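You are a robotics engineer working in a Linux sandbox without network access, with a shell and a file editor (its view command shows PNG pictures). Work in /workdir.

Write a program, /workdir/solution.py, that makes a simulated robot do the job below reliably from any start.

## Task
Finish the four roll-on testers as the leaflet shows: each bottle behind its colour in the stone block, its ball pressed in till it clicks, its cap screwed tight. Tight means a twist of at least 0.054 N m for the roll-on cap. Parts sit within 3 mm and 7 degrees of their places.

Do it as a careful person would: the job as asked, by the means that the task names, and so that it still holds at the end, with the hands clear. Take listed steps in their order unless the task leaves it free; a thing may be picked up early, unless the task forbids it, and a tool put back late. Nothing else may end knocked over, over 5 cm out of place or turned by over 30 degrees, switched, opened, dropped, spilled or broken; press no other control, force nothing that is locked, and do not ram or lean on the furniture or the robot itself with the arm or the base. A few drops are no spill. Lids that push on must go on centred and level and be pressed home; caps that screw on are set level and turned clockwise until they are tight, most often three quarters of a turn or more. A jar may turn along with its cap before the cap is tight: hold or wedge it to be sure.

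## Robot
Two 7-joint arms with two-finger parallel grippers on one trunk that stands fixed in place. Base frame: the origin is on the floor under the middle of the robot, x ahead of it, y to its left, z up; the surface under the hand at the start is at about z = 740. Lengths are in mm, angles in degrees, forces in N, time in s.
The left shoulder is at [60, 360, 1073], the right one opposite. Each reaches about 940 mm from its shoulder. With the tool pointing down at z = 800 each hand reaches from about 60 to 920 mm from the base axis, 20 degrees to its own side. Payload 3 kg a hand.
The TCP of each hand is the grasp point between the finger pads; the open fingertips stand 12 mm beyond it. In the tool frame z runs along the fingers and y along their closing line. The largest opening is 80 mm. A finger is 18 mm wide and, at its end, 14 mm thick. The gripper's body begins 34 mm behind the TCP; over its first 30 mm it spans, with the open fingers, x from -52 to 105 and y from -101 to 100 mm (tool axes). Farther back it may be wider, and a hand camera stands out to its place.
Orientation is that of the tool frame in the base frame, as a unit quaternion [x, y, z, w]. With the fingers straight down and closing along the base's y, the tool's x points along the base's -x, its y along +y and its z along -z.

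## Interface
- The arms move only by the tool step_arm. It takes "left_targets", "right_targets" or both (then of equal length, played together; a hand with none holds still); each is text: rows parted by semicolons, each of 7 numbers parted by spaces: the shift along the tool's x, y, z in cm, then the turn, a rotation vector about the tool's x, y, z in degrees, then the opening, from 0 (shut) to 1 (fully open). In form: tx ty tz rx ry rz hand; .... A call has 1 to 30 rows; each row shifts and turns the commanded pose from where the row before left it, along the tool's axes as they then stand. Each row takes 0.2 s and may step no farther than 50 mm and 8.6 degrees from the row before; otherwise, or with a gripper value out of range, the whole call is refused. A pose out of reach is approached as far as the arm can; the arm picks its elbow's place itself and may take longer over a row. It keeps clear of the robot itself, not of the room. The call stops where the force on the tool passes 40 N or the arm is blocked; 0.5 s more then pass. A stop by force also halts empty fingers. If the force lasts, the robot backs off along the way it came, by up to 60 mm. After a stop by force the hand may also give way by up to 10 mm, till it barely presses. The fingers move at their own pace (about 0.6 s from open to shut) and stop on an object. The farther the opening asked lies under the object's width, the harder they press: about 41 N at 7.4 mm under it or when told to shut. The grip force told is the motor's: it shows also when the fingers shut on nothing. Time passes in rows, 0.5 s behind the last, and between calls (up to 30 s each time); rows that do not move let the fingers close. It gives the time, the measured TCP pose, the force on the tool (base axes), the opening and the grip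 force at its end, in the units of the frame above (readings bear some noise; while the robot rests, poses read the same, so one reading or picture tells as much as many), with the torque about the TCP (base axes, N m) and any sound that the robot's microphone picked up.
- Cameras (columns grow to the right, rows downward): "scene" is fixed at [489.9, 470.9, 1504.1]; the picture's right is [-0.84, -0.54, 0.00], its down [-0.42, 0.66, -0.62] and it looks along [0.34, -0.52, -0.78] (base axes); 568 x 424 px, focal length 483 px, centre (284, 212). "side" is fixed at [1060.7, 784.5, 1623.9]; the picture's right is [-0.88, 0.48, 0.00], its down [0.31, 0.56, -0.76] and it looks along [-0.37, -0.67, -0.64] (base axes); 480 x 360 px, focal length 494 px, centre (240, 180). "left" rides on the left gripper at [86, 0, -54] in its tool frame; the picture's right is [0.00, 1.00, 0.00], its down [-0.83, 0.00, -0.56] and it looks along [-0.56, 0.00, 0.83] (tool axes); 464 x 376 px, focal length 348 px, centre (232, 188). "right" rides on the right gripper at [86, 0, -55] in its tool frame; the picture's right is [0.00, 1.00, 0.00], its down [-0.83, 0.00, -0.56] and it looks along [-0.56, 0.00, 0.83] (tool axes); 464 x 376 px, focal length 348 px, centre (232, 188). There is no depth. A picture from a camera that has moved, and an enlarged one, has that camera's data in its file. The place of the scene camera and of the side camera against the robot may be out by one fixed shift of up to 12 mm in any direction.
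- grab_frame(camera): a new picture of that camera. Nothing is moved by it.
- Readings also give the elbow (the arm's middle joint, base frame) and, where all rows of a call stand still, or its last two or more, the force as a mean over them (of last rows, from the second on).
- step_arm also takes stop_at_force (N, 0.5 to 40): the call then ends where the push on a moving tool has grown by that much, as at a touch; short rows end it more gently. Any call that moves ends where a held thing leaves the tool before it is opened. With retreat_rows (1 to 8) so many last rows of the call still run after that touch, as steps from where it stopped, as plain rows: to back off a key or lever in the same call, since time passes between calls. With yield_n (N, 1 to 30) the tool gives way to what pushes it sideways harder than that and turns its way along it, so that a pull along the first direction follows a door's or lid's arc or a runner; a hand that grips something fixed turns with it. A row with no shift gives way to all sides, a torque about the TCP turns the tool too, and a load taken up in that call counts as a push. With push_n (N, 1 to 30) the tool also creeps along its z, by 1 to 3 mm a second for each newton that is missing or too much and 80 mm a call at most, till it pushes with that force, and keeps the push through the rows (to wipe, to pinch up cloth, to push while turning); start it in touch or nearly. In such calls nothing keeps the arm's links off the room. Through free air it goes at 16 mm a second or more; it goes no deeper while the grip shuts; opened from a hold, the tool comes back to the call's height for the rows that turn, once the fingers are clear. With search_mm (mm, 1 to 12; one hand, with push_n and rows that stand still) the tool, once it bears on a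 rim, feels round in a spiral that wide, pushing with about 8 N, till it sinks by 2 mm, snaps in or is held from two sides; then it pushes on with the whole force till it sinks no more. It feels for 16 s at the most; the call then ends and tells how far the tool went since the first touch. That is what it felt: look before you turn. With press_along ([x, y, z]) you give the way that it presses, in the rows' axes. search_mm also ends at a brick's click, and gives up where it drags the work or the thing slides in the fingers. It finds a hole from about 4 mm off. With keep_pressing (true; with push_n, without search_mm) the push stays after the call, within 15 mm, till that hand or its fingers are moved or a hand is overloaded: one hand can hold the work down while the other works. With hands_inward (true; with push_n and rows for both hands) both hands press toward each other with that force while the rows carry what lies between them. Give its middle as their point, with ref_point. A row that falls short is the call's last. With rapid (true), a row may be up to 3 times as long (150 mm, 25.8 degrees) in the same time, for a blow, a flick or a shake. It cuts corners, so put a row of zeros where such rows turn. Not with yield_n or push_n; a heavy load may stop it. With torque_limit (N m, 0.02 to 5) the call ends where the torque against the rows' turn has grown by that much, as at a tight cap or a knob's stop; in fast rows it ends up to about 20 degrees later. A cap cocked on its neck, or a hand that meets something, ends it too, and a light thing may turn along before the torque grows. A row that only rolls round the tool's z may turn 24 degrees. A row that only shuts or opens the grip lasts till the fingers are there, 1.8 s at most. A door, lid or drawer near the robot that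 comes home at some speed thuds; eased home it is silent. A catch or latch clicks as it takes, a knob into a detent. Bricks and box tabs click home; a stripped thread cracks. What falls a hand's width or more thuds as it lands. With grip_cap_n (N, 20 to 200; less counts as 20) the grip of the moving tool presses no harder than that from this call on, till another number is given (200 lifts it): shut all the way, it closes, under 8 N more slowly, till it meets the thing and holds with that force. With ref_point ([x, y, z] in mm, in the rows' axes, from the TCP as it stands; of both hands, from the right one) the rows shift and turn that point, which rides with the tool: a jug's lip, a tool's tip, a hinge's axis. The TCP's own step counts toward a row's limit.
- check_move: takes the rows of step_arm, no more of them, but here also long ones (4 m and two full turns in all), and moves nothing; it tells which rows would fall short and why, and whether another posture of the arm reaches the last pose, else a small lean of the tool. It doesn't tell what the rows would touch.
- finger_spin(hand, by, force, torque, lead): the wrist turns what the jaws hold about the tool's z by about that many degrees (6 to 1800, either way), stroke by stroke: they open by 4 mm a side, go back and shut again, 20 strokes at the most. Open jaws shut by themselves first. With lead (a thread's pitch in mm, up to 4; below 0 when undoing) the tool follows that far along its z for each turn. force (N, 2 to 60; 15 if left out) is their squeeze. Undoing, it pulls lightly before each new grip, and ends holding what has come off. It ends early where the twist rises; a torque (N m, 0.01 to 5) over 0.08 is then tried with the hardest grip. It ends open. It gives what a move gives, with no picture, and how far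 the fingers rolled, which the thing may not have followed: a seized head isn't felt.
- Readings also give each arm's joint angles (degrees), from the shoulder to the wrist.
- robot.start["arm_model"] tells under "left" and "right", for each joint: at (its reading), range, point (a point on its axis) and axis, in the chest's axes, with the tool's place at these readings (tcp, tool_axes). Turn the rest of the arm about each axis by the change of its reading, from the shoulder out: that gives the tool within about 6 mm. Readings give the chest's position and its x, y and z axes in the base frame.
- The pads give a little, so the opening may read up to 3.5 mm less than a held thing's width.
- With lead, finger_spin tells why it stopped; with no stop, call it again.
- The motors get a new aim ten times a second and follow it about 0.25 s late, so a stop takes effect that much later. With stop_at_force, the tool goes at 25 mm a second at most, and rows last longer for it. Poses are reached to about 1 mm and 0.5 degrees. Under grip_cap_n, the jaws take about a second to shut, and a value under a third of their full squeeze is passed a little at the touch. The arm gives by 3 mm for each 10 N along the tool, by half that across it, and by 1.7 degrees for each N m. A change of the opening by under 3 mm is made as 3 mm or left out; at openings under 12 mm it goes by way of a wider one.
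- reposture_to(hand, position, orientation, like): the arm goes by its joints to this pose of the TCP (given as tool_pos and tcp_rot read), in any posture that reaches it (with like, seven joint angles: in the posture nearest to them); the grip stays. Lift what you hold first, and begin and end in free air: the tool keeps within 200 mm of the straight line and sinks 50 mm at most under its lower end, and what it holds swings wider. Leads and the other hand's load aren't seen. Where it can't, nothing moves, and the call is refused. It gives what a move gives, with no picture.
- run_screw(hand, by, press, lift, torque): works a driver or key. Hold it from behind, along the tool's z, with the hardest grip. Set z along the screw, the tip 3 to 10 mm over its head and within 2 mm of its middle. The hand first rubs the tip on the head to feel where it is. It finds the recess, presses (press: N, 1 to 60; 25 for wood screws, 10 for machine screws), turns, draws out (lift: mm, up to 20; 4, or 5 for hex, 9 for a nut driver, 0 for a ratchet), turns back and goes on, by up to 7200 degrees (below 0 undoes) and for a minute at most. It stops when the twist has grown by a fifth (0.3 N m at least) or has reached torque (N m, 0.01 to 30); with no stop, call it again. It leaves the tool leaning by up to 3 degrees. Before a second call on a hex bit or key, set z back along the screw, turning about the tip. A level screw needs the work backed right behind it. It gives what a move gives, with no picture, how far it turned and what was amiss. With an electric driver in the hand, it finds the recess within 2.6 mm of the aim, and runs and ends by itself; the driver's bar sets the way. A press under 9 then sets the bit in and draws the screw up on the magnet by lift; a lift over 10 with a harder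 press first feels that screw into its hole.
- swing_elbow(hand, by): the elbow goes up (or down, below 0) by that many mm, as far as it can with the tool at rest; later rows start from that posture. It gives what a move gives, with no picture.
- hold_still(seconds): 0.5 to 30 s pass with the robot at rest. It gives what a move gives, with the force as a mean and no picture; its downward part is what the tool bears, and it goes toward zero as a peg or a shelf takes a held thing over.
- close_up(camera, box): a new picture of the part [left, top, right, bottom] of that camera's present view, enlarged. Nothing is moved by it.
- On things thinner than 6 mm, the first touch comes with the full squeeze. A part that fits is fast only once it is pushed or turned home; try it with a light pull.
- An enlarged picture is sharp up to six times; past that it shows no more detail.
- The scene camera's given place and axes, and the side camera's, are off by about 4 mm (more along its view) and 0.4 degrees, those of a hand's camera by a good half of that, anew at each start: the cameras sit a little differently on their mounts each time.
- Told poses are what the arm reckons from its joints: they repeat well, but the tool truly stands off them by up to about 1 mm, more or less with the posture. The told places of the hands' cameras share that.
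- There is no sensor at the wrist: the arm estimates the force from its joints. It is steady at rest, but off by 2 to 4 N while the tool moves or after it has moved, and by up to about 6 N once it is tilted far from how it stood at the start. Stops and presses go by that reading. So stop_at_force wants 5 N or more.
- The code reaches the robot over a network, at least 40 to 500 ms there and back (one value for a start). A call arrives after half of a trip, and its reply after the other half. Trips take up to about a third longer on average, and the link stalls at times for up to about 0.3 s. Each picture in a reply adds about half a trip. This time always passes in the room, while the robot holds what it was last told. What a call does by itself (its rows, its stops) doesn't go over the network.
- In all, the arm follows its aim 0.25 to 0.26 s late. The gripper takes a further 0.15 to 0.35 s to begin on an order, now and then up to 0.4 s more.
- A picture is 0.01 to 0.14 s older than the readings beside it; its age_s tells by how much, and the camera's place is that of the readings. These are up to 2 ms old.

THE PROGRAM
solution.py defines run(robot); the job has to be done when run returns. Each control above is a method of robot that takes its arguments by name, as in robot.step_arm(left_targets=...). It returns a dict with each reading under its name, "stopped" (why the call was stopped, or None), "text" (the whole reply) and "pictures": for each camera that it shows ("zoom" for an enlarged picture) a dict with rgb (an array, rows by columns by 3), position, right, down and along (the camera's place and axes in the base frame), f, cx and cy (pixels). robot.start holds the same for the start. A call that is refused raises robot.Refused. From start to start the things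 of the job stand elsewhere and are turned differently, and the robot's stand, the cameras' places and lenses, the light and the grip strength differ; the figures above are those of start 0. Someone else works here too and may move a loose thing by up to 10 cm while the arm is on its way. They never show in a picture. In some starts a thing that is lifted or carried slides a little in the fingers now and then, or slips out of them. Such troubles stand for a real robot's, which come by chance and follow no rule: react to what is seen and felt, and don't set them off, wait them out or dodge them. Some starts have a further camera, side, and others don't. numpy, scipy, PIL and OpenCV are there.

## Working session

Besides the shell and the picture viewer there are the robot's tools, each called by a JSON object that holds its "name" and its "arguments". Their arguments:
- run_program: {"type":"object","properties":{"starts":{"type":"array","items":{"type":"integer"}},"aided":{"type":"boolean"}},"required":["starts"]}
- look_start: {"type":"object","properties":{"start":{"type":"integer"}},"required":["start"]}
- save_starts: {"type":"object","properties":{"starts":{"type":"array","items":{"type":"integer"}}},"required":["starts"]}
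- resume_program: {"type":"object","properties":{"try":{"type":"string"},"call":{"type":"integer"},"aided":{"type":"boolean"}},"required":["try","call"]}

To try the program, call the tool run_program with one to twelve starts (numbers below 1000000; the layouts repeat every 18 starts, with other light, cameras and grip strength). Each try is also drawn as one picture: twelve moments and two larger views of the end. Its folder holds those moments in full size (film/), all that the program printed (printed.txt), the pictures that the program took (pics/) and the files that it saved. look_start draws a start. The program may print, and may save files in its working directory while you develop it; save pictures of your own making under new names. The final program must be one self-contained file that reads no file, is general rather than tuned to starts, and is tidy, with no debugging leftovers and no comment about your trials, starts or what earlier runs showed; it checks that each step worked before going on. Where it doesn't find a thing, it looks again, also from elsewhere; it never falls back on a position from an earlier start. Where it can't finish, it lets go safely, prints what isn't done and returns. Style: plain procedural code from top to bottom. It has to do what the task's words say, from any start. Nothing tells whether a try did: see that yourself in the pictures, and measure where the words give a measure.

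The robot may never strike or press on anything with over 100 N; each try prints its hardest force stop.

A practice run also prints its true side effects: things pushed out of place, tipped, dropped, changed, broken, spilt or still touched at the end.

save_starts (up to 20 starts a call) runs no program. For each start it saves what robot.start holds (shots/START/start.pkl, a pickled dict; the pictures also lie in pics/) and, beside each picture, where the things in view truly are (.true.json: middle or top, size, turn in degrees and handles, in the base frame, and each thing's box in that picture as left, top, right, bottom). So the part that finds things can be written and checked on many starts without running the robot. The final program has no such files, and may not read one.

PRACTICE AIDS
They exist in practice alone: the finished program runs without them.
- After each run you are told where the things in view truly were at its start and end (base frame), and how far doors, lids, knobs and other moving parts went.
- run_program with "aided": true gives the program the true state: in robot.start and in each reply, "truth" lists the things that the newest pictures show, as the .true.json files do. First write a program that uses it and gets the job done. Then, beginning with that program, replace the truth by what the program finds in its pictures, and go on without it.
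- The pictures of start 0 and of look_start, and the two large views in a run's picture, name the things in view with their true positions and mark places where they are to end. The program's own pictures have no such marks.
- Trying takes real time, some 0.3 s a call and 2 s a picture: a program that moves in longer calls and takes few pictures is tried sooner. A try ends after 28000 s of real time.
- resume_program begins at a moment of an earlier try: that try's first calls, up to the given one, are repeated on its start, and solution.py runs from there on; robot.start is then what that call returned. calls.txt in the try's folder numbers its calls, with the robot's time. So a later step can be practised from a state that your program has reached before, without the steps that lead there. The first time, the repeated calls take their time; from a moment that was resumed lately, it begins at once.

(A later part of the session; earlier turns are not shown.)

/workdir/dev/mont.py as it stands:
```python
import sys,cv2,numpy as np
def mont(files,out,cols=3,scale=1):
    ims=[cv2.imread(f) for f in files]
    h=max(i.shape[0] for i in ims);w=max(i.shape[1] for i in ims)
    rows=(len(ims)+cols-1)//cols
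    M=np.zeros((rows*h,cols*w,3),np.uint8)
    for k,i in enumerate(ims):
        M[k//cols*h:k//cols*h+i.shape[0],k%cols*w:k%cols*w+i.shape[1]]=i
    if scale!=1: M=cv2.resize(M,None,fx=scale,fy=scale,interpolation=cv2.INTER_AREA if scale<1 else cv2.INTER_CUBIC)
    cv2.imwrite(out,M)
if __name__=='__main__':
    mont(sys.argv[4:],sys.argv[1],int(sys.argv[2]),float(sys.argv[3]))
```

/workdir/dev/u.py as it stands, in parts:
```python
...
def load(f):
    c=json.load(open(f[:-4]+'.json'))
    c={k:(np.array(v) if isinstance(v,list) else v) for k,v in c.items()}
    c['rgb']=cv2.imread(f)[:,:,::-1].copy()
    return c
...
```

```bash
cd /workdir && ls && ls dev runs && cat dev/base.py && cat dev/u.py
```

```text
dev
pics
runs
shots
solution.py
src
start0
view
dev:
base.py
cal0.py
d1.py
e1.py
e2.py
e3.py
e4.py
e5.py
e6.py
mont.py
stat.py
summ.py
t.py
u.py

runs:
002_start3
003_start3
004_start3
005_start3
006_start3
007_start3
008_start3
009_start3
010_start9
011_start0
011_start14
011_start5
import numpy as np, cv2, pickle
from scipy.spatial.transform import Rotation as Rot
np.set_printoptions(precision=2,suppress=True,linewidth=200)
S={}
DOWN=Rot.from_quat([0,1,0,0])
def tool(yaw=0,pitch=0,roll=0):
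    return Rot.from_euler('z',yaw,degrees=True)*Rot.from_euler('y',-pitch,degrees=True)*Rot.from_euler('x',roll,degrees=True)*DOWN
def init(robot):
    S['robot']=robot; S['r']=robot.start
    for h in('left','right'):
        S[h]=dict(p=np.array(robot.start[h+'_tool_pos']),R=Rot.from_quat(robot.start[h+'_tcp_rot']),g=min(1,robot.start[h+'_opening']/80) if robot.start[h+'_grasp_force']<3 else 0)
def show(r,h,tag=''):
    R=Rot.from_quat(r[h+'_tcp_rot']).as_matrix()
    print(tag,'t',r['clock'],'p',r[h+'_tool_pos'],'yaw %.1f'%np.degrees(np.arctan2(-R[0,1],R[1,1])),'F',r[h+'_ft_force'],'T',r[h+'_torque'],'g',r[h+'_opening'],r[h+'_grasp_force'],r['stopped'] or '',{k:v for k,v in r.items() if not(k.startswith(('left_','right_','chest','stopped')) or 'joints allow' in k or k in('text','truth','pictures','clock'))} or '')
def sync(h,r):
    S[h].update(p=np.array(r[h+'_tool_pos']),R=Rot.from_quat(r[h+'_tcp_rot']),g=r[h+'_opening']/80 if r[h+'_grasp_force']<3 else 0)
def tr(r,P,rad=15):
    print('     ',[(t['name'][:9],t['centre'],t['yaw'],t['tilt']) for t in r['truth'] if np.hypot(t['centre'][0]-P[0],t['centre'][1]-P[1])<rad])
def rows_to(h,p,R,g,step=45,rs=8):
    s=S[h]; p0,R0=s['p'],s['R']
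    rv=(R0.inv()*R).as_rotvec()
    n=int(max(1,np.ceil(np.linalg.norm(p-p0)/step),np.ceil(np.degrees(np.linalg.norm(rv))/rs)))
    out=[]
    for i in range(n):
        Ri=R0*Rot.from_rotvec(rv*i/n)
        d=Ri.inv().apply((p-p0)/n)/10
        out.append(' '.join('%.4f'%v for v in [*d,*np.degrees(rv/n),g]))
    return out
def go(h,p=None,R=None,g=None,step=45,rs=8,still=0,tag='',**kw):
    s=S[h]
    p=s['p'] if p is None else np.array(p,float); R=s['R'] if R is None else R; g=s['g'] if g is None else g
    rows=rows_to(h,p,R,g,step,rs)+['0 0 0 0 0 0 %.4f'%g]*still
    for i in range(0,len(rows),30):
        r=S['robot'].step_arm(**{h+'_targets':';'.join(rows[i:i+30])},**kw)
        if r['stopped']: break
    s.update(p=p,R=R,g=g)
    if r['stopped'] or kw: s.update(p=np.array(r[h+'_tool_pos']),R=Rot.from_quat(r[h+'_tcp_rot']))
    S['r']=r
    show(r,h,tag+' ->%s'%p)
    return r
def truth(name):
    return [t for t in S['robot'].start['truth'] if name in t['name']]
def proj(c,P):
    d=np.asarray(P,float)-c['position']
    z=d@c['along']
    return np.stack([c['cx']+c['f']*(d@c['right'])/z,c['cy']+c['f']*(d@c['down'])/z],-1)
def zoom_at(cam,P,half=40):
    c=S['robot'].grab_frame(camera=cam)['pictures'][cam]
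    u,v=proj(c,P); H,W=c['rgb'].shape[:2]; hw=half*W/H
    u=np.clip(u,hw,W-hw); v=np.clip(v,half,H-half)
    return S['robot'].close_up(camera=cam,box=[int(u-hw),int(v-half),int(u+hw),int(v+half)])['pictures']['zoom']
import json,cv2,numpy as np
np.set_printoptions(precision=2,suppress=True,linewidth=200)
def load(f):
    c=json.load(open(f[:-4]+'.json'))
    c={k:(np.array(v) if isinstance(v,list) else v) for k,v in c.items()}
    c['rgb']=cv2.imread(f)[:,:,::-1].copy()
    return c
def ray(c,uv):
    uv=np.asarray(uv,float)
    return ((uv[...,0:1]-c['cx'])/c['f'])*c['right']+((uv[...,1:2]-c['cy'])/c['f'])*c['down']+c['along']
def onz(c,uv,z):
    d=ray(c,uv); return c['position']+d*((z-c['position'][2])/d[...,2:3])
def proj(c,P):
    d=np.asarray(P,float)-c['position']
    z=d@c['along']
    return np.stack([c['cx']+c['f']*(d@c['right'])/z,c['cy']+c['f']*(d@c['down'])/z],-1)
def warp(c,o,ex,ey,nx,ny):
    X,Y=np.meshgrid(np.arange(nx),np.arange(ny))
    P=np.array(o)+X[...,None]*np.array(ex)+Y[...,None]*np.array(ey)
    uv=proj(c,P).astype(np.float32)-0.5
    return cv2.remap(c['rgb'],uv[...,0],uv[...,1],cv2.INTER_LINEAR)
def save(f,rgb): cv2.imwrite(f,np.ascontiguousarray(rgb[:,:,::-1]) if rgb.ndim==3 else rgb)
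```

```bash
cd /workdir && cat dev/cal0.py dev/stat.py dev/d1.py && cat shots/0/pics/*scene*.true.json 2>/dev/null | head -c 3000; ls shots/0 shots/0/pics
```

```text
import sys,pickle; sys.path.insert(0,'dev')
import numpy as np, cv2
from scipy.spatial.transform import Rotation
from u import save
np.set_printoptions(precision=2,suppress=True,linewidth=200)
def mkview(p):
    v=dict(told_pos=np.array(p['position']),told_axes=np.array([p['right'],p['down'],p['along']]),f=p['f'],c=np.array([p['cx'],p['cy']]),rgb=p['rgb'])
    u,_,vt=np.linalg.svd(v['told_axes']); v['told_axes']=u@vt
    v['log']=np.log(cv2.GaussianBlur(p['rgb'].astype(np.float32),(0,0),0.7)+25)
    return corr(v,np.zeros(6))
def corr(v,d):
    return dict(v,pos=v['told_pos']+d[:3]@v['told_axes'],axes=Rotation.from_rotvec(np.radians(d[3:])).as_matrix()@v['told_axes'])
def project(v,P):
    d=(P-v['pos'])@v['axes'].T
    return v['c']+v['f']*d[...,:2]/d[...,2:]
def sample(img,uv):
    s=uv.shape[:-1]; m=(uv.reshape(-1,s[-1],2)-0.5).astype(np.float32)
    return cv2.remap(img,m,None,cv2.INTER_LINEAR,borderMode=cv2.BORDER_REPLICATE).reshape(*s,-1)
def edges(v,P,T,reach):
    uv=project(v,P); t=project(v,P+0.05*T)-uv; t/=np.linalg.norm(t,axis=1,keepdims=True); n=t[:,::-1]*[1,-1]
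    st=np.arange(-reach-1.5,reach+1.6,0.5)
    pr=sum(sample(v['log'],uv[:,None]+n[:,None]*st[:,None]+k*t[:,None]) for k in(-1,0,1))/3
    g=np.linalg.norm(pr[:,4:]-pr[:,:-4],axis=2); st=st[2:-2]
    i=np.argmax(g[:,1:-1],1)+1; r=np.arange(len(i)); a,b,c=g[r,i-1],g[r,i],g[r,i+1]
    off=st[i]+0.25*(a-c)/np.minimum(a-2*b+c,-1e-6)
    H,W=v['rgb'].shape[:2]
    ok=(b>=a)&(b>=c)&(b>0.1)&(uv>4).all(1)&(uv<[W-4,H-4]).all(1)
    return uv+n*off[:,None],n,ok*np.minimum(b/0.3,1)
def block_model(q):
    pitch,py,pw,ph,hy,hr,hz=q
    P=[];T=[]
    for k in range(4):
        x0=(k-1.5)*pitch
        for s in(-1,1):
            for a in np.linspace(-.85,.85,9): P.append([x0+a*pw/2,py+s*ph/2,0]);T.append([1,0,0])
            for a in np.linspace(-.75,.75,6): P.append([x0+s*pw/2,py+a*ph/2,0]);T.append([0,1,0])
        for a in np.linspace(0,2*np.pi,20,endpoint=False):
            P.append([x0+hr*np.cos(a),hy+hr*np.sin(a),hz]);T.append([-np.sin(a),np.cos(a),0])
    return np.array(P),np.array(T)
def place(P,b,vec=False):
    R=Rotation.from_euler('z',b[3],degrees=True).as_matrix()
    return P@R.T+(0 if vec else b[:3])
from scipy.optimize import least_squares
def calib(V,B,free=False):
    q0=np.array([46,-19.5,38,20,10,10.3,-1.])
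    x0=np.r_[B['centre'][:2],768,B['yaw'],np.zeros(6),q0]; x=x0.copy()
    sig=np.r_[5,5,2,3,3,3,3,.4,.4,.4,[1e-3,1,1,1,1e-3,1,1] if free else [1e-3]*7]
    for reach in(12,8,5,3,2,2):
        P,T=block_model(x[10:]); obs=[edges(corr(v,x[4:10]),place(P,x),place(T,x,1),reach) for v in V]
        def res(x):
            P,T=block_model(x[10:]); Pw=place(P,x)
            return np.concatenate([((project(corr(v,x[4:10]),Pw)-e)*n).sum(1)*w for v,(e,n,w) in zip(V,obs)]+[(x-x0)/sig*0.3])
        s=least_squares(res,x,loss='soft_l1',f_scale=reach/4,x_scale=sig); x=s.x
    r=s.fun[:-17].reshape(len(V),-1)
    return x,np.sqrt((r**2).mean(1))
if __name__=='__main__':
  for run in sys.argv[1:]:
    d=pickle.load(open(run+'/data.pkl','rb')); B=[t for t in d['things'] if 'block' in t['name']][0]
    print(run,B['centre'],B['yaw'])
    for h in('left','right'):
        V=[mkview(e['pic']) for e in d['log'] if e['tag']=='cal' and e['hand']==h]
        x,r=calib(V,B,True); print(h,x[:4],x[4:10],x[10:],r)
import sys,pickle,json,glob; sys.path.insert(0,'dev')
from cal0 import *
def truth(s):
    th={}
    for ss in (s%18,s%18+18):
      for f in glob.glob(f'shots/{ss}/pics/*.true.json'):
        for t in json.load(open(f))['things']:
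            if not any(t['name']==k[0] and np.linalg.norm(np.subtract(t['centre'],k[1]))<5 for k in th): th[(t['name'],tuple(t['centre']))]=t
    return list(th.values())
def feat(v):
    L=np.log(cv2.GaussianBlur(v['rgb'].astype(np.float32),(0,0),0.7)+8)
    F=np.dstack([L.mean(2),L[...,0]-L[...,1],L[...,1]-L[...,2]])
    med=np.median(F[:250].reshape(-1,3),0)
    wood=((np.abs(F-med)<[.6,.08,.1]).all(2)).astype(np.float32)
    bg=(cv2.GaussianBlur(F*wood[...,None],(0,0),25)+1e-3*med)/(cv2.GaussianBlur(wood,(0,0),25)[...,None]+1e-3)
    return (F-bg).astype(np.float32),med
if __name__=='__main__':
  C={}
  def add(k,F,v,P):
    uv=project(v,np.array(P,float).reshape(-1,3)); ok=(uv>5).all(1)&(uv[:,0]<459)&(uv[:,1]<265)
    if ok.any(): C.setdefault(k,[]).extend(sample(F,uv[ok][None])[0])
  meds=[]
  for s in range(36):
    d=pickle.load(open(f'shots/{s}/start.pkl','rb')); T=truth(s)
    for h in('left','right'):
        v=mkview(d['pictures'][h]); F,med=feat(v); meds.append(med)
        for t in T:
            c=np.array(t['centre']); n=t['name']
            if 'block' in n:
                b=np.r_[c[:2],768,t['yaw']]
                for k,nm in enumerate(('purple','green','orange','pink')): add('p'+nm,F,v,place(np.array([[(k-1.5)*46+e,-19.5,0] for e in(-8,0,8)]),b))
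                add('stone',F,v,place(np.array([[x,27,0] for x in(-46,0,46)]+[[x,8,0] for x in(-46,0,46)]),b))
                add('hole',F,v,place(np.array([[x,10,0] for x in(-69,-23,23,69)]),b))
            elif 'holder' in n: add('holder',F,v,place(np.array([[x,y,0] for x in(-45,0,45) for y in(-8,8)]),np.r_[c[:2],762,t['yaw']]))
            elif n=='roller ball': add('ball',F,v,c+[0,0,4])
            elif 'roll-on cap' in n: add('cap',F,v,[c+[0,0,z] for z in(-4,0,4,8)])
            elif 'roll-on bottle' in n:
                to=v['pos']-c; az=np.degrees(np.arctan2(to[1],to[0])); rel=(az-(t['yaw']-90)+180)%360-180
                if np.hypot(*to[:2])>150:
                    u=np.r_[to[:2]/np.hypot(*to[:2]),0]*10
                    if abs(rel)>110: add('l'+n[:4],F,v,[c+u+[0,0,z] for z in(-8,0,8)])
                    if abs(rel)<20: add('field',F,v,[c+u+[0,0,z] for z in(-8,0,8)])
                    add('glass',F,v,[c+[0,0,31],c+u+[0,0,-28]])
            elif 'leaflet' in n: add('leaf',F,v,place(np.array([[x,-90,8] for x in(-150,-50,50,150)]),np.r_[c[:2],740,t['yaw']]))
        g=np.random.rand(30,3)*[300,60,0]+[450,350 if h=='left' else -420,740]; add('wood',F,v,g)
  print('med',np.percentile(meds,[0,10,50,90,100],axis=0).T)
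  for k,a in C.items():
    a=np.array(a); print('%8s %4d'%(k,len(a)),*np.percentile(a,[3,15,50,85,97],axis=0).T)
import json
SH={'left':np.array([60,360.]),'right':np.array([60,-360.])}
LOG=[]
def q(h,*a,**k):
    import io,contextlib
    with contextlib.redirect_stdout(io.StringIO()):
        return go(h,*a,**k)
def keep(tag,c,r,**k):
    LOG.append(dict(tag=tag,pic=c,truth=r['truth'],**k))
def snap(h,tag):
    r=S['robot'].grab_frame(camera=h); keep(tag,r['pictures'][h],r,hand=h,tool=(S['r'][h+'_tool_pos'],S['r'][h+'_tcp_rot'],S['r'][h+'_opening'])); return r
def aim(P,yaw,tilt,dist,row=0):
    R=tool(yaw,tilt); d=np.array([-0.5626,0,0.8267])+row*np.array([-0.8267,0,-0.5626]); d/=np.linalg.norm(d)
    return np.array(P)-R.apply(np.array([86,0,-54])+dist*d),R
def zoom(h,P,half,tag):
    R=Rot.from_quat(S['r'][h+'_tcp_rot']); c=dict(position=S['r'][h+'_tool_pos']+R.apply([86,0,-54]),right=R.apply([0,1,0]),down=R.apply([-.8267,0,-.5626]),along=R.apply([-.5626,0,.8267]),f=347.8,cx=232,cy=188)
    u,v=proj(c,P); hw=half*464/376; u=np.clip(u,hw,464-hw); v=np.clip(v,half,376-half)
    r=S['robot'].close_up(camera=h,box=[int(u-hw),int(v-half),int(u+hw),int(v+half)])
    keep(tag,r['pictures']['zoom'],r,hand=h,P=P,tool=(S['r'][h+'_tool_pos'],S['r'][h+'_tcp_rot'],S['r'][h+'_opening']))
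def run(robot):
    init(robot)
    T={}
    for h,s in(('left',1),('right',-1)):
        q(h,[460,190*s,1080],tool(0),still=1)
    for h,s in(('left',1),('right',-1)):
        for t in snap(h,'A')['truth']: T[t['name'],tuple(t['centre'])]=t
    for h,s in(('left',1),('right',-1)):
        q(h,[600,150*s,1080],tool(0,-22),still=1)
    for h,s in(('left',1),('right',-1)):
        for t in snap(h,'B')['truth']: T[t['name'],tuple(t['centre'])]=t
    for h,s in(('left',1),('right',-1)):
        q(h,[460,380*s,1050],tool(0))
    T=list(T.values())
    B=[t for t in T if 'block' in t['name']][0]; c=np.array([*B['centre'][:2],768.])
    for h,s in(('left',1),('right',-1)):
        d=c[:2]-SH[h]; rad=np.degrees(np.arctan2(d[1],d[0]))
        for dy,t,dist in((-55,5,215),(0,-22,230),(0,15,200),(55,5,215)):
            p,R=aim(c,rad+dy,t,dist,0.1); q(h,p,R,still=2); snap(h,'cal')
        q(h,S[h]['p']*[1,1,0]+[0,0,950])
        if h=='left': L=[t for t in T if 'roll-on bottle' in t['name']][:2]
        else: L=sorted([t for t in T if 'cap' in t['name']],key=lambda t:-t['tilt'])[::3]+[t for t in T if t['name']=='roller ball'][:1]
        for t in L:
            P=np.array(t['centre']); d=P[:2]-SH[h]; rad=np.degrees(np.arctan2(d[1],d[0]))
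            p,R=aim(P,rad,5,175 if h=='left' else 150,0.1); q(h,[p[0],p[1],900],R); q(h,p,R,still=2); zoom(h,P,85 if h=='left' else 50,t['name']); q(h,[p[0],p[1],900],R)
        q(h,[460,380*s,1050],tool(0))
    pickle.dump(dict(log=LOG,things=T,start={k:v for k,v in robot.start.items() if k!='pictures'},pics={k:{a:b for a,b in v.items() if a!='rgb'} for k,v in robot.start['pictures'].items()}),open('data.pkl','wb'))
{"time_s": 0.0, "things": [{"name": "stone tester block", "centre": [747.0, -18.0, 754.0], "size": [192.0, 68.0, 28.0], "yaw": 163.0, "tilt": 0, "foot_top_z": [740.0, 768.0], "box": [267, 194, 360, 280]}, {"name": "lavender roll-on bottle", "centre": [591.0, 225.0, 775.0], "size": [20.0, 20.0, 70.0], "yaw": -124.0, "tilt": 0, "foot_top_z": [740.0, 810.0], "box": [310, 366, 325, 393]}, {"name": "mint roll-on bottle", "centre": [668.0, 86.0, 775.0], "size": [20.0, 20.0, 70.0], "yaw": 167.0, "tilt": 0, "foot_top_z": [740.0, 810.0], "box": [313, 274, 327, 303]}, {"name": "calendula roll-on bottle", "centre": [820.0, 174.0, 775.0], "size": [20.0, 20.0, 70.0], "yaw": -43.0, "tilt": 0, "foot_top_z": [740.0, 810.0], "box": [213, 270, 227, 298]}, {"name": "rose roll-on bottle", "centre": [677.0, 146.0, 775.0], "size": [20.0, 20.0, 70.0], "yaw": -85.0, "tilt": 0, "foot_top_z": [740.0, 810.0], "box": [292, 298, 304, 327]}, {"name": "roller ball", "centre": [794.0, -127.0, 765.0], "size": [14.0, 14.0, 22.0], "yaw": -95.0, "tilt": 0, "foot_top_z": [754.0, 776.0], "box": [316, 182, 323, 190]}, {"name": "roll-on cap", "centre": [729.0, -119.0, 754.0], "size": [21.0, 21.0, 29.0], "yaw": -89.0, "tilt": 0, "foot_top_z": [740.0, 769.0], "box": [339, 197, 350, 214]}, {"name": "roller ball", "centre": [790.0, -172.0, 765.0], "size": [14.0, 14.0, 22.0], "yaw": -95.0, "tilt": 0, "foot_top_z":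 [754.0, 776.0], "box": [328, 169, 335, 177]}, {"name": "roll-on cap", "centre": [715.0, -171.0, 754.0], "size": [21.0, 21.0, 29.0], "yaw": -114.0, "tilt": 0, "foot_top_z": [740.0, 769.0], "box": [356, 184, 368, 201]}, {"name": "roller ball", "centre": [786.0, -217.0, 765.0], "size": [14.0, 14.0, 22.0], "yaw": -95.0, "tilt": 0, "foot_top_z": [754.0, 776.0], "box": [340, 157, 347, 165]}, {"name": "roll-on cap", "centre": [602.0, 21.0, 750.0], "size": [21.0, 21.0, 29.0], "yaw": -34.0, "tilt": 90, "foot_top_z": [740.0, 761.0], "box": [360, 277, 378, 297]}, {"name": "roller ball", "centre": [783.0, -262.0, 765.0], "size": [14.0, 14.0, 22.0], "yaw": -95.0, "tilt": 0, "foot_top_z": [754.0, 776.0], "box": [351, 146, 358, 154]}, {"name": "roll-on cap", "centre": [575.0, -85.0, 750.0], "size": [21.0, 21.0, 29.0], "yaw": -116.0, "tilt": 90, "foot_top_z": [740.0, 761.0], "box": [397, 244, 416, 260]}, {"name": "roller ball holder", "centre": [788.0, -194.0, 751.0], "size": [176.0, 40.0, 22.0], "yaw": -95.0, "tilt": 0, "foot_top_z": [740.0, 762.0], "box": [305, 143, 366, 204]}]}shots/0:
pics
start.pkl

shots/0/pics:
000_left.json
000_left.png
000_left.true.json
000_right.json
000_right.png
000_right.true.json
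000_scene.json
000_scene.png
000_scene.true.json
000_side.json
000_side.png
000_side.true.json
```

```bash
cd /workdir && ls src runs/011_start0 runs/011_start0/pics runs/003_start3/pics | head -150; python3 dev/mont.py view/a.png 2 1.3 start0/pics/000_scene.png start0/pics/000_side.png start0/pics/000_left.png start0/pics/000_right.png
```

```text
runs/003_start3/pics:
000_left.json
000_left.png
000_right.json
000_right.png
000_scene.json
000_scene.png
000_side.json
000_side.png
003_left.json
003_left.png
004_zoom.json
004_zoom.png
005_zoom.json
005_zoom.png
006_zoom.json
006_zoom.png
007_zoom.json
007_zoom.png
008_zoom.json
008_zoom.png
012_left.json
012_left.png
013_zoom.json
013_zoom.png
015_left.json
015_left.png
016_zoom.json
016_zoom.png
019_left.json
019_left.png
020_zoom.json
020_zoom.png
026_right.json
026_right.png
027_zoom.json
027_zoom.png
031_right.json
031_right.png
032_zoom.json
032_zoom.png
034_right.json
034_right.png
036_zoom.json
036_zoom.png
040_right.json
040_right.png
041_zoom.json
041_zoom.png

runs/011_start0:
calls.txt
data.pkl
film
film.png
pics
printed.txt
solution.py

runs/011_start0/pics:
000_left.json
000_left.png
000_right.json
000_right.png
000_scene.json
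000_scene.png
000_side.json
000_side.png
003_left.json
003_left.png
004_right.json
004_right.png
008_left.json
008_left.png
009_right.json
009_right.png
014_left.json
014_left.png
017_left.json
017_left.png
019_left.json
019_left.png
022_left.json
022_left.png
026_zoom.json
026_zoom.png
031_zoom.json
031_zoom.png
036_right.json
036_right.png
039_right.json
039_right.png
041_right.json
041_right.png
044_right.json
044_right.png
049_zoom.json
049_zoom.png
053_zoom.json
053_zoom.png
058_zoom.json
058_zoom.png

src:
```

View /workdir/view/a.png

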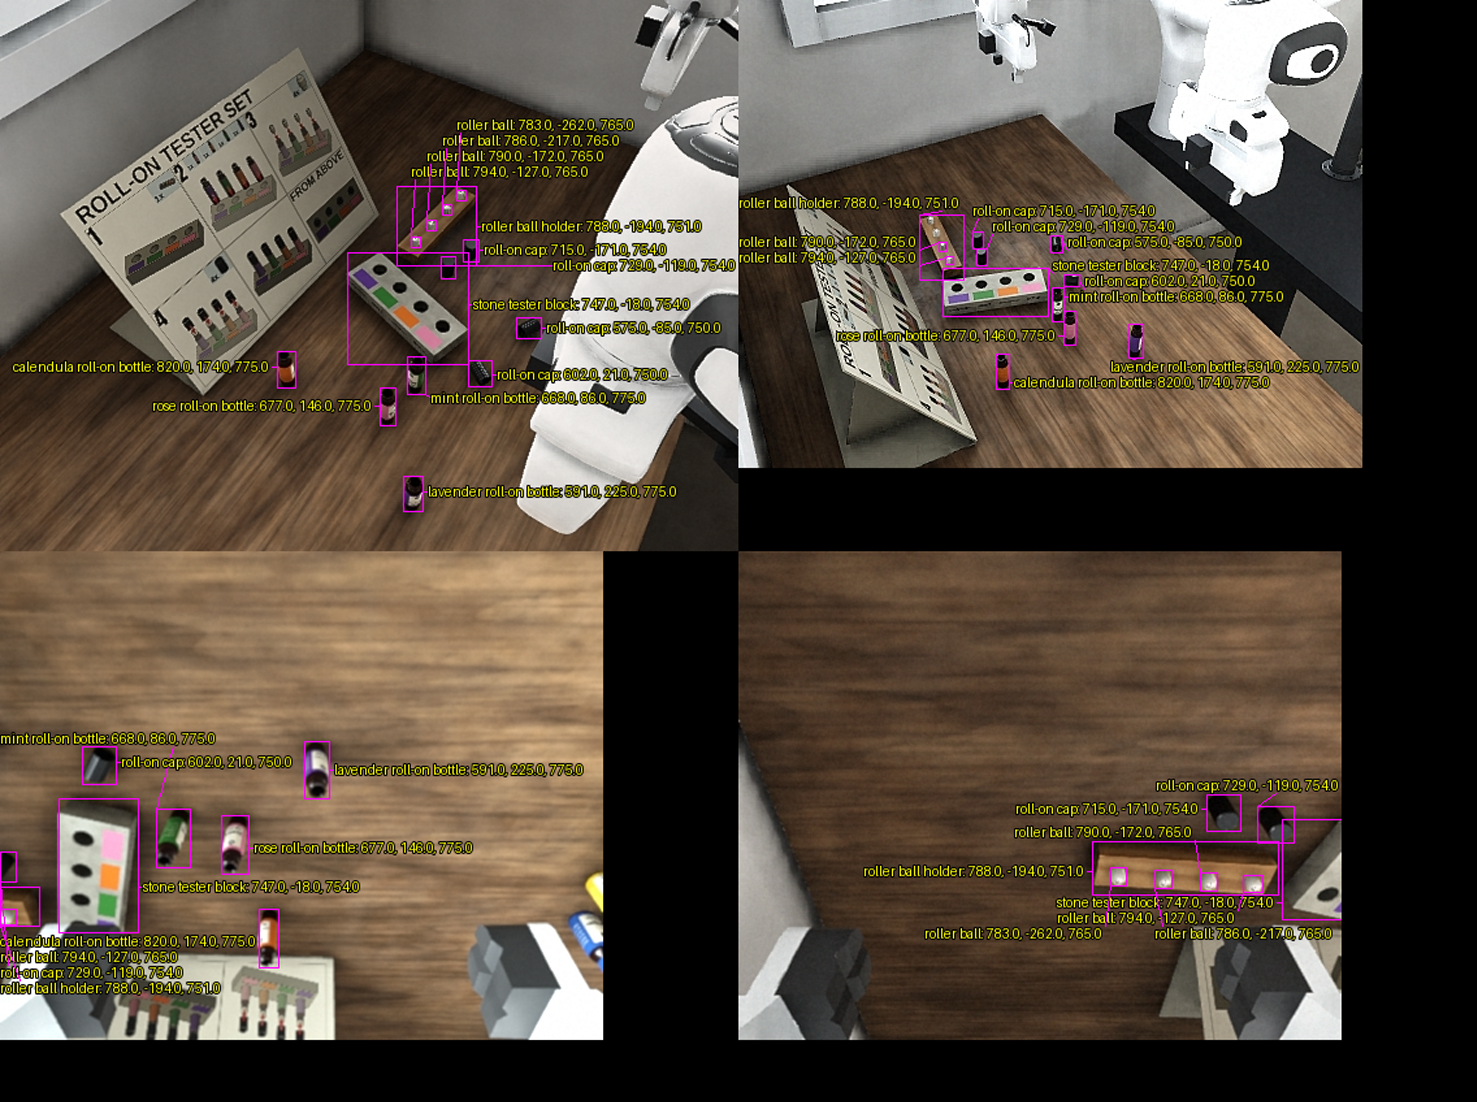

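```bash
cd /workdir && python3 dev/mont.py view/a.png 4 1 runs/011_start0/pics/0{26,31,49,53,58}_zoom.png runs/011_start5/pics/*zoom.png runs/003_start3/pics/0{32,36}_zoom.png; ls runs/011_start5/pics/*zoom.png; python3 - <<'E'
import pickle
d=pickle.load(open('shots/0/start.pkl','rb'))
print(d['arm_model'])
E
```

```text
runs/011_start5/pics/026_zoom.png
runs/011_start5/pics/030_zoom.png
runs/011_start5/pics/047_zoom.png
runs/011_start5/pics/052_zoom.png
runs/011_start5/pics/057_zoom.png
{'left': {'at': [11.61, -18.81, 7.95, 139.52, 2.99, 59.11, 17.63], 'range': [[-164.0, 164.0], [-99.0, 99.0], [-164.0, 164.0], [6.0, 174.0], [-164.0, 164.0], [-33.0, 179.0], [-209.0, 119.0]], 'point': [[60.0, 360.0, 0.0], [60.0, 360.0, 0.0], [-39.8, 380.5, 299.1], [33.7, 353.8, 325.5], [386.8, 237.1, 199.3], [386.8, 237.1, 199.3], [470.8, 210.5, 92.4]], 'axis': [[0.0, 0.0, -1.0], [0.2013, 0.9795, 0.0], [0.3159, -0.0649, -0.9466], [0.3276, 0.9438, 0.0446], [-0.8183, 0.2598, 0.5127], [0.3025, 0.9532, -0.0002], [-0.0007, 0.0005, 1.0]], 'slides': [False, False, False, False, False, False, False], 'tcp': [470.9, 210.4, -7.6], 'tool_axes': [[-1.0, -0.0005, -0.0007], [-0.0005, 1.0, -0.0005], [0.0007, -0.0005, -1.0]]}, 'right': {'at': [2.14, -6.59, 0.45, 132.15, 0.07, 54.45, 2.53], 'range': [[-164.0, 164.0], [-99.0, 99.0], [-164.0, 164.0], [6.0, 174.0], [-164.0, 164.0], [-33.0, 179.0], [-209.0, 119.0]], 'point': [[60.0, -360.0, 0.0], [60.0, -360.0, 0.0], [23.8, -361.4, 313.9], [105.6, -357.6, 323.4], [465.6, -341.5, 167.2], [465.6, -341.5, 167.2], [553.5, -337.6, 60.2]], 'axis': [[0.0, 0.0, 1.0], [-0.0374, 0.9993, 0.0], [-0.1147, -0.0043, 0.9934], [-0.0452, 0.999, -0.0009], [0.8127, 0.0363, -0.5815], [-0.0446, 0.999, 0.0], [-0.0001, 0.0, -1.0]], 'slides': [False, False, False, False, False, False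, False], 'tcp': [553.5, -337.6, -39.8], 'tool_axes': [[-1.0, -0.0004, 0.0001], [-0.0004, 1.0, 0.0], [-0.0001, 0.0, -1.0]]}}
```

View /workdir/view/a.png

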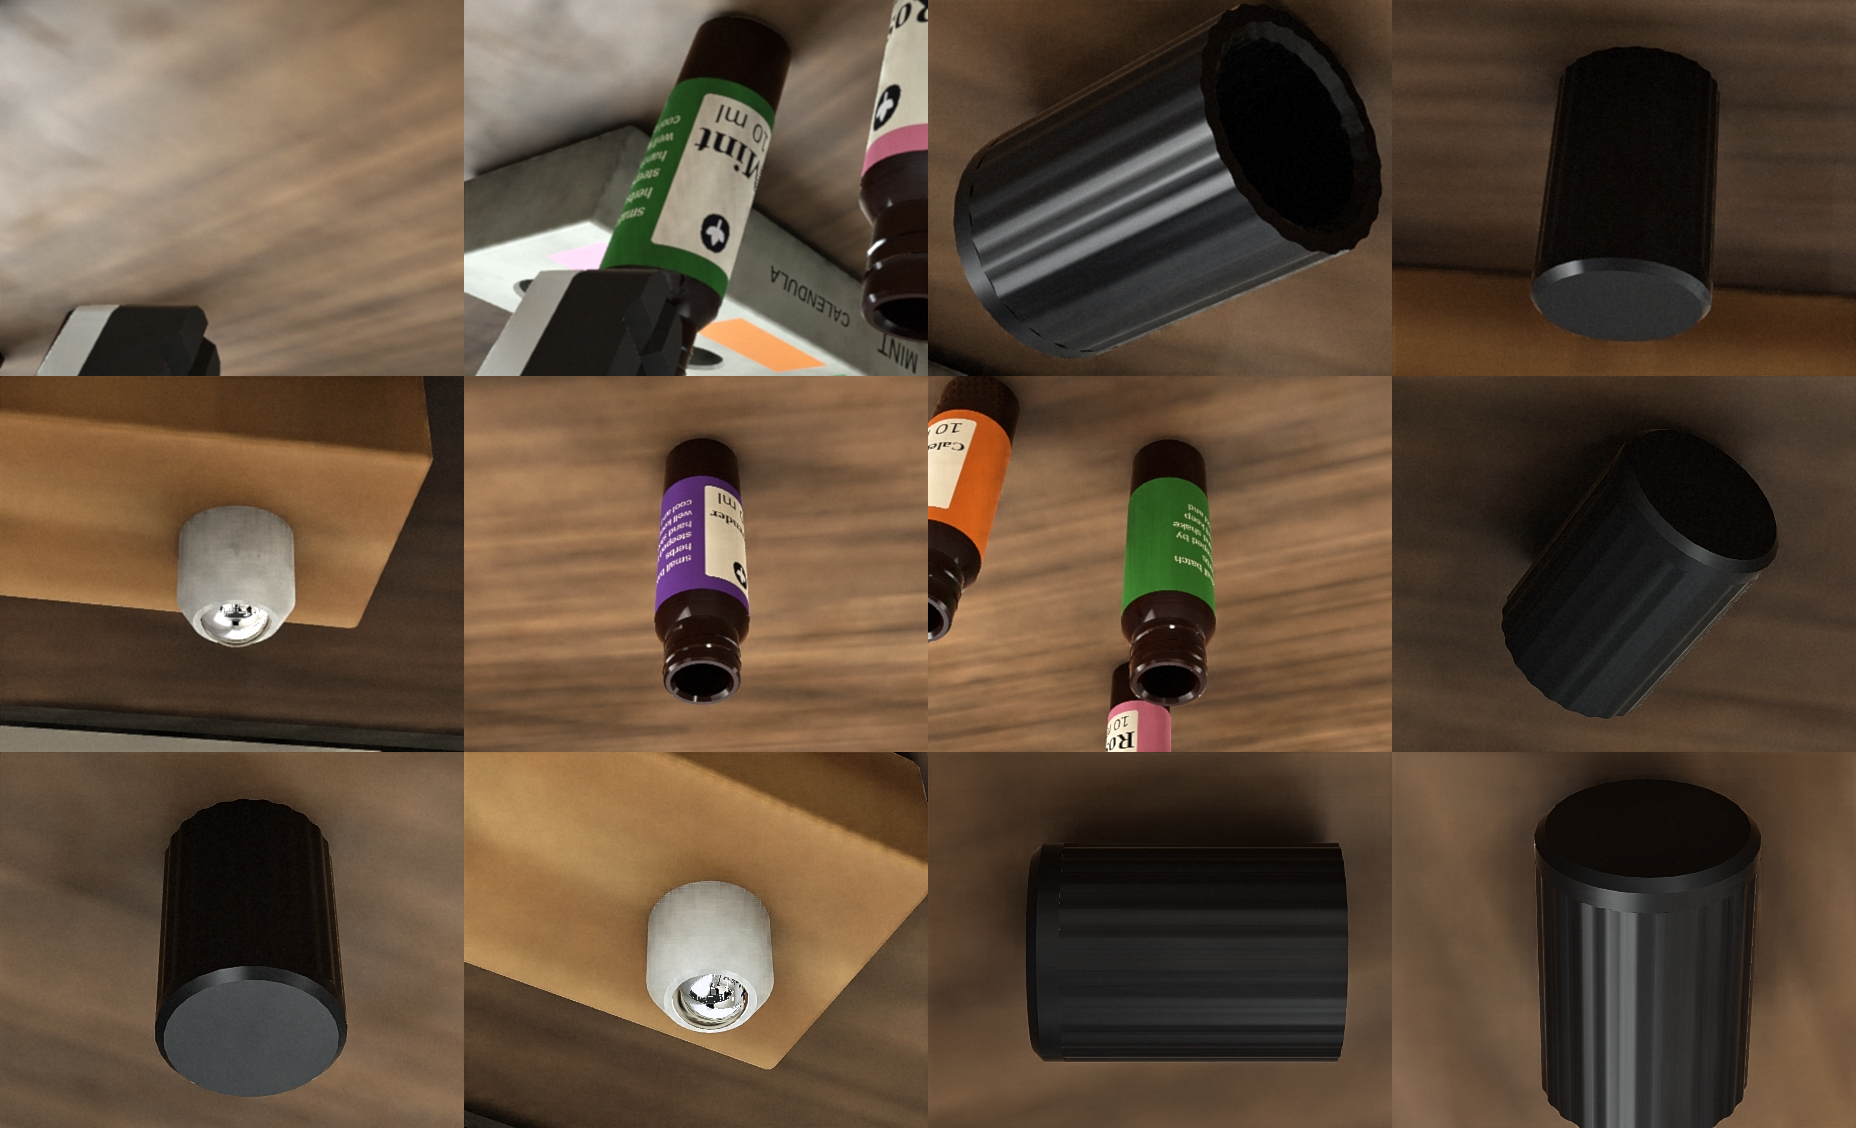

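```bash
cd /workdir && sed -n 14,34p runs/011_start0/calls.txt | cut -c1-260; python3 - <<'E'
import pickle,numpy as np
d=pickle.load(open('runs/011_start0/data.pkl','rb'))
for e in d['log']:
    print(e['tag'],e['hand'],e['tool'],e.get('P'),[ (t['name'][:8],t['centre']) for t in e['truth'] if 'bottle' in t['name']][:4] if 'bottle' in e['tag'] else '')
E
```

```text
14 17.3 s grab_frame
15 19.8 s step_arm
16 20.0 s grab_frame
17 22.5 s step_arm
18 22.7 s grab_frame
19 23.8 s step_arm
20 25.9 s step_arm
21 27.4 s step_arm
22 27.5 s close_up
23 28.7 s step_arm
24 30.1 s step_arm
25 31.6 s step_arm
26 31.7 s close_up
27 33.0 s step_arm
28 35.5 s step_arm
29 38.8 s step_arm
30 39.0 s grab_frame
31 41.1 s step_arm
32 41.2 s grab_frame
33 43.7 s step_arm
34 43.9 s grab_frame
A left ([460.1, 190.2, 1080.4], [-0.001, 1.0, 0.0, 0.0], 80.0) None 
A right ([459.7, -189.9, 1079.8], [0.0, 1.0, 0.0, 0.0], 80.0) None 
B left ([600.3, 149.8, 1080.3], [0.002, 0.982, -0.001, -0.189], 80.0) None 
B right ([600.1, -149.9, 1080.6], [0.0, 0.981, 0.0, -0.192], 80.0) None 
cal left ([740.6, 43.4, 874.5], [0.667, 0.744, -0.028, 0.032], 80.0) None 
cal left ([736.9, 9.7, 892.6], [0.425, 0.899, 0.018, -0.1], 80.0) None 
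cal left ([705.1, 42.7, 831.7], [0.407, 0.886, -0.119, 0.189], 80.0) None 
cal left ([685.1, -9.3, 860.9], [-0.047, 0.992, -0.086, 0.077], 80.0) None 
lavender roll-on bottle left ([664.6, 289.5, 784.6], [0.298, 0.945, -0.084, 0.103], 80.0) [591. 225. 775.] [('lavender', [591.0, 225.0, 775.0]), ('mint rol', [668.0, 86.0, 775.0]), ('calendul', [820.0, 174.0, 775.0]), ('rose rol', [677.0, 146.0, 775.0])]
mint roll-on bottle left ([689.1, 139.6, 812.5], [0.38, 0.915, -0.083, 0.108], 80.0) [668.  86. 775.] [('lavender', [591.0, 225.0, 775.0]), ('mint rol', [668.0, 86.0, 775.0]), ('calendul', [820.0, 174.0, 775.0]), ('rose rol', [677.0, 146.0, 775.0])]
cal right ([692.7, 10.9, 874.0], [0.245, 0.969, -0.011, 0.041], 80.0) None 
cal right ([724.3, -15.5, 896.6], [-0.106, 0.985, -0.035, -0.127], 80.0) None 
cal right ([677.1, -28.4, 838.8], [-0.111, 0.975, -0.003, 0.191], 80.0) None 
cal right ([715.7, -70.1, 866.0], [-0.556, 0.827, -0.017, 0.083], 80.0) None 
roll-on cap right ([602.4, 52.2, 784.3], [-0.183, 0.978, -0.012, 0.103], 80.0) [602.  21. 750.] 
roll-on cap right ([663.4, -156.1, 799.7], [-0.018, 0.994, -0.008, 0.106], 80.0) [ 715. -171.  754.] 
roller ball right ([748.7, -132.4, 820.8], [-0.034, 0.994, -0.009, 0.107], 80.0) [ 794. -127.  765.] 
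```

```bash
cd /workdir && python3 dev/mont.py view/a.png 3 1.2 runs/003_start3/pics/00{4,5,6,7,8}_zoom.png runs/003_start3/pics/013_zoom.png
```

```text
(no output)
```

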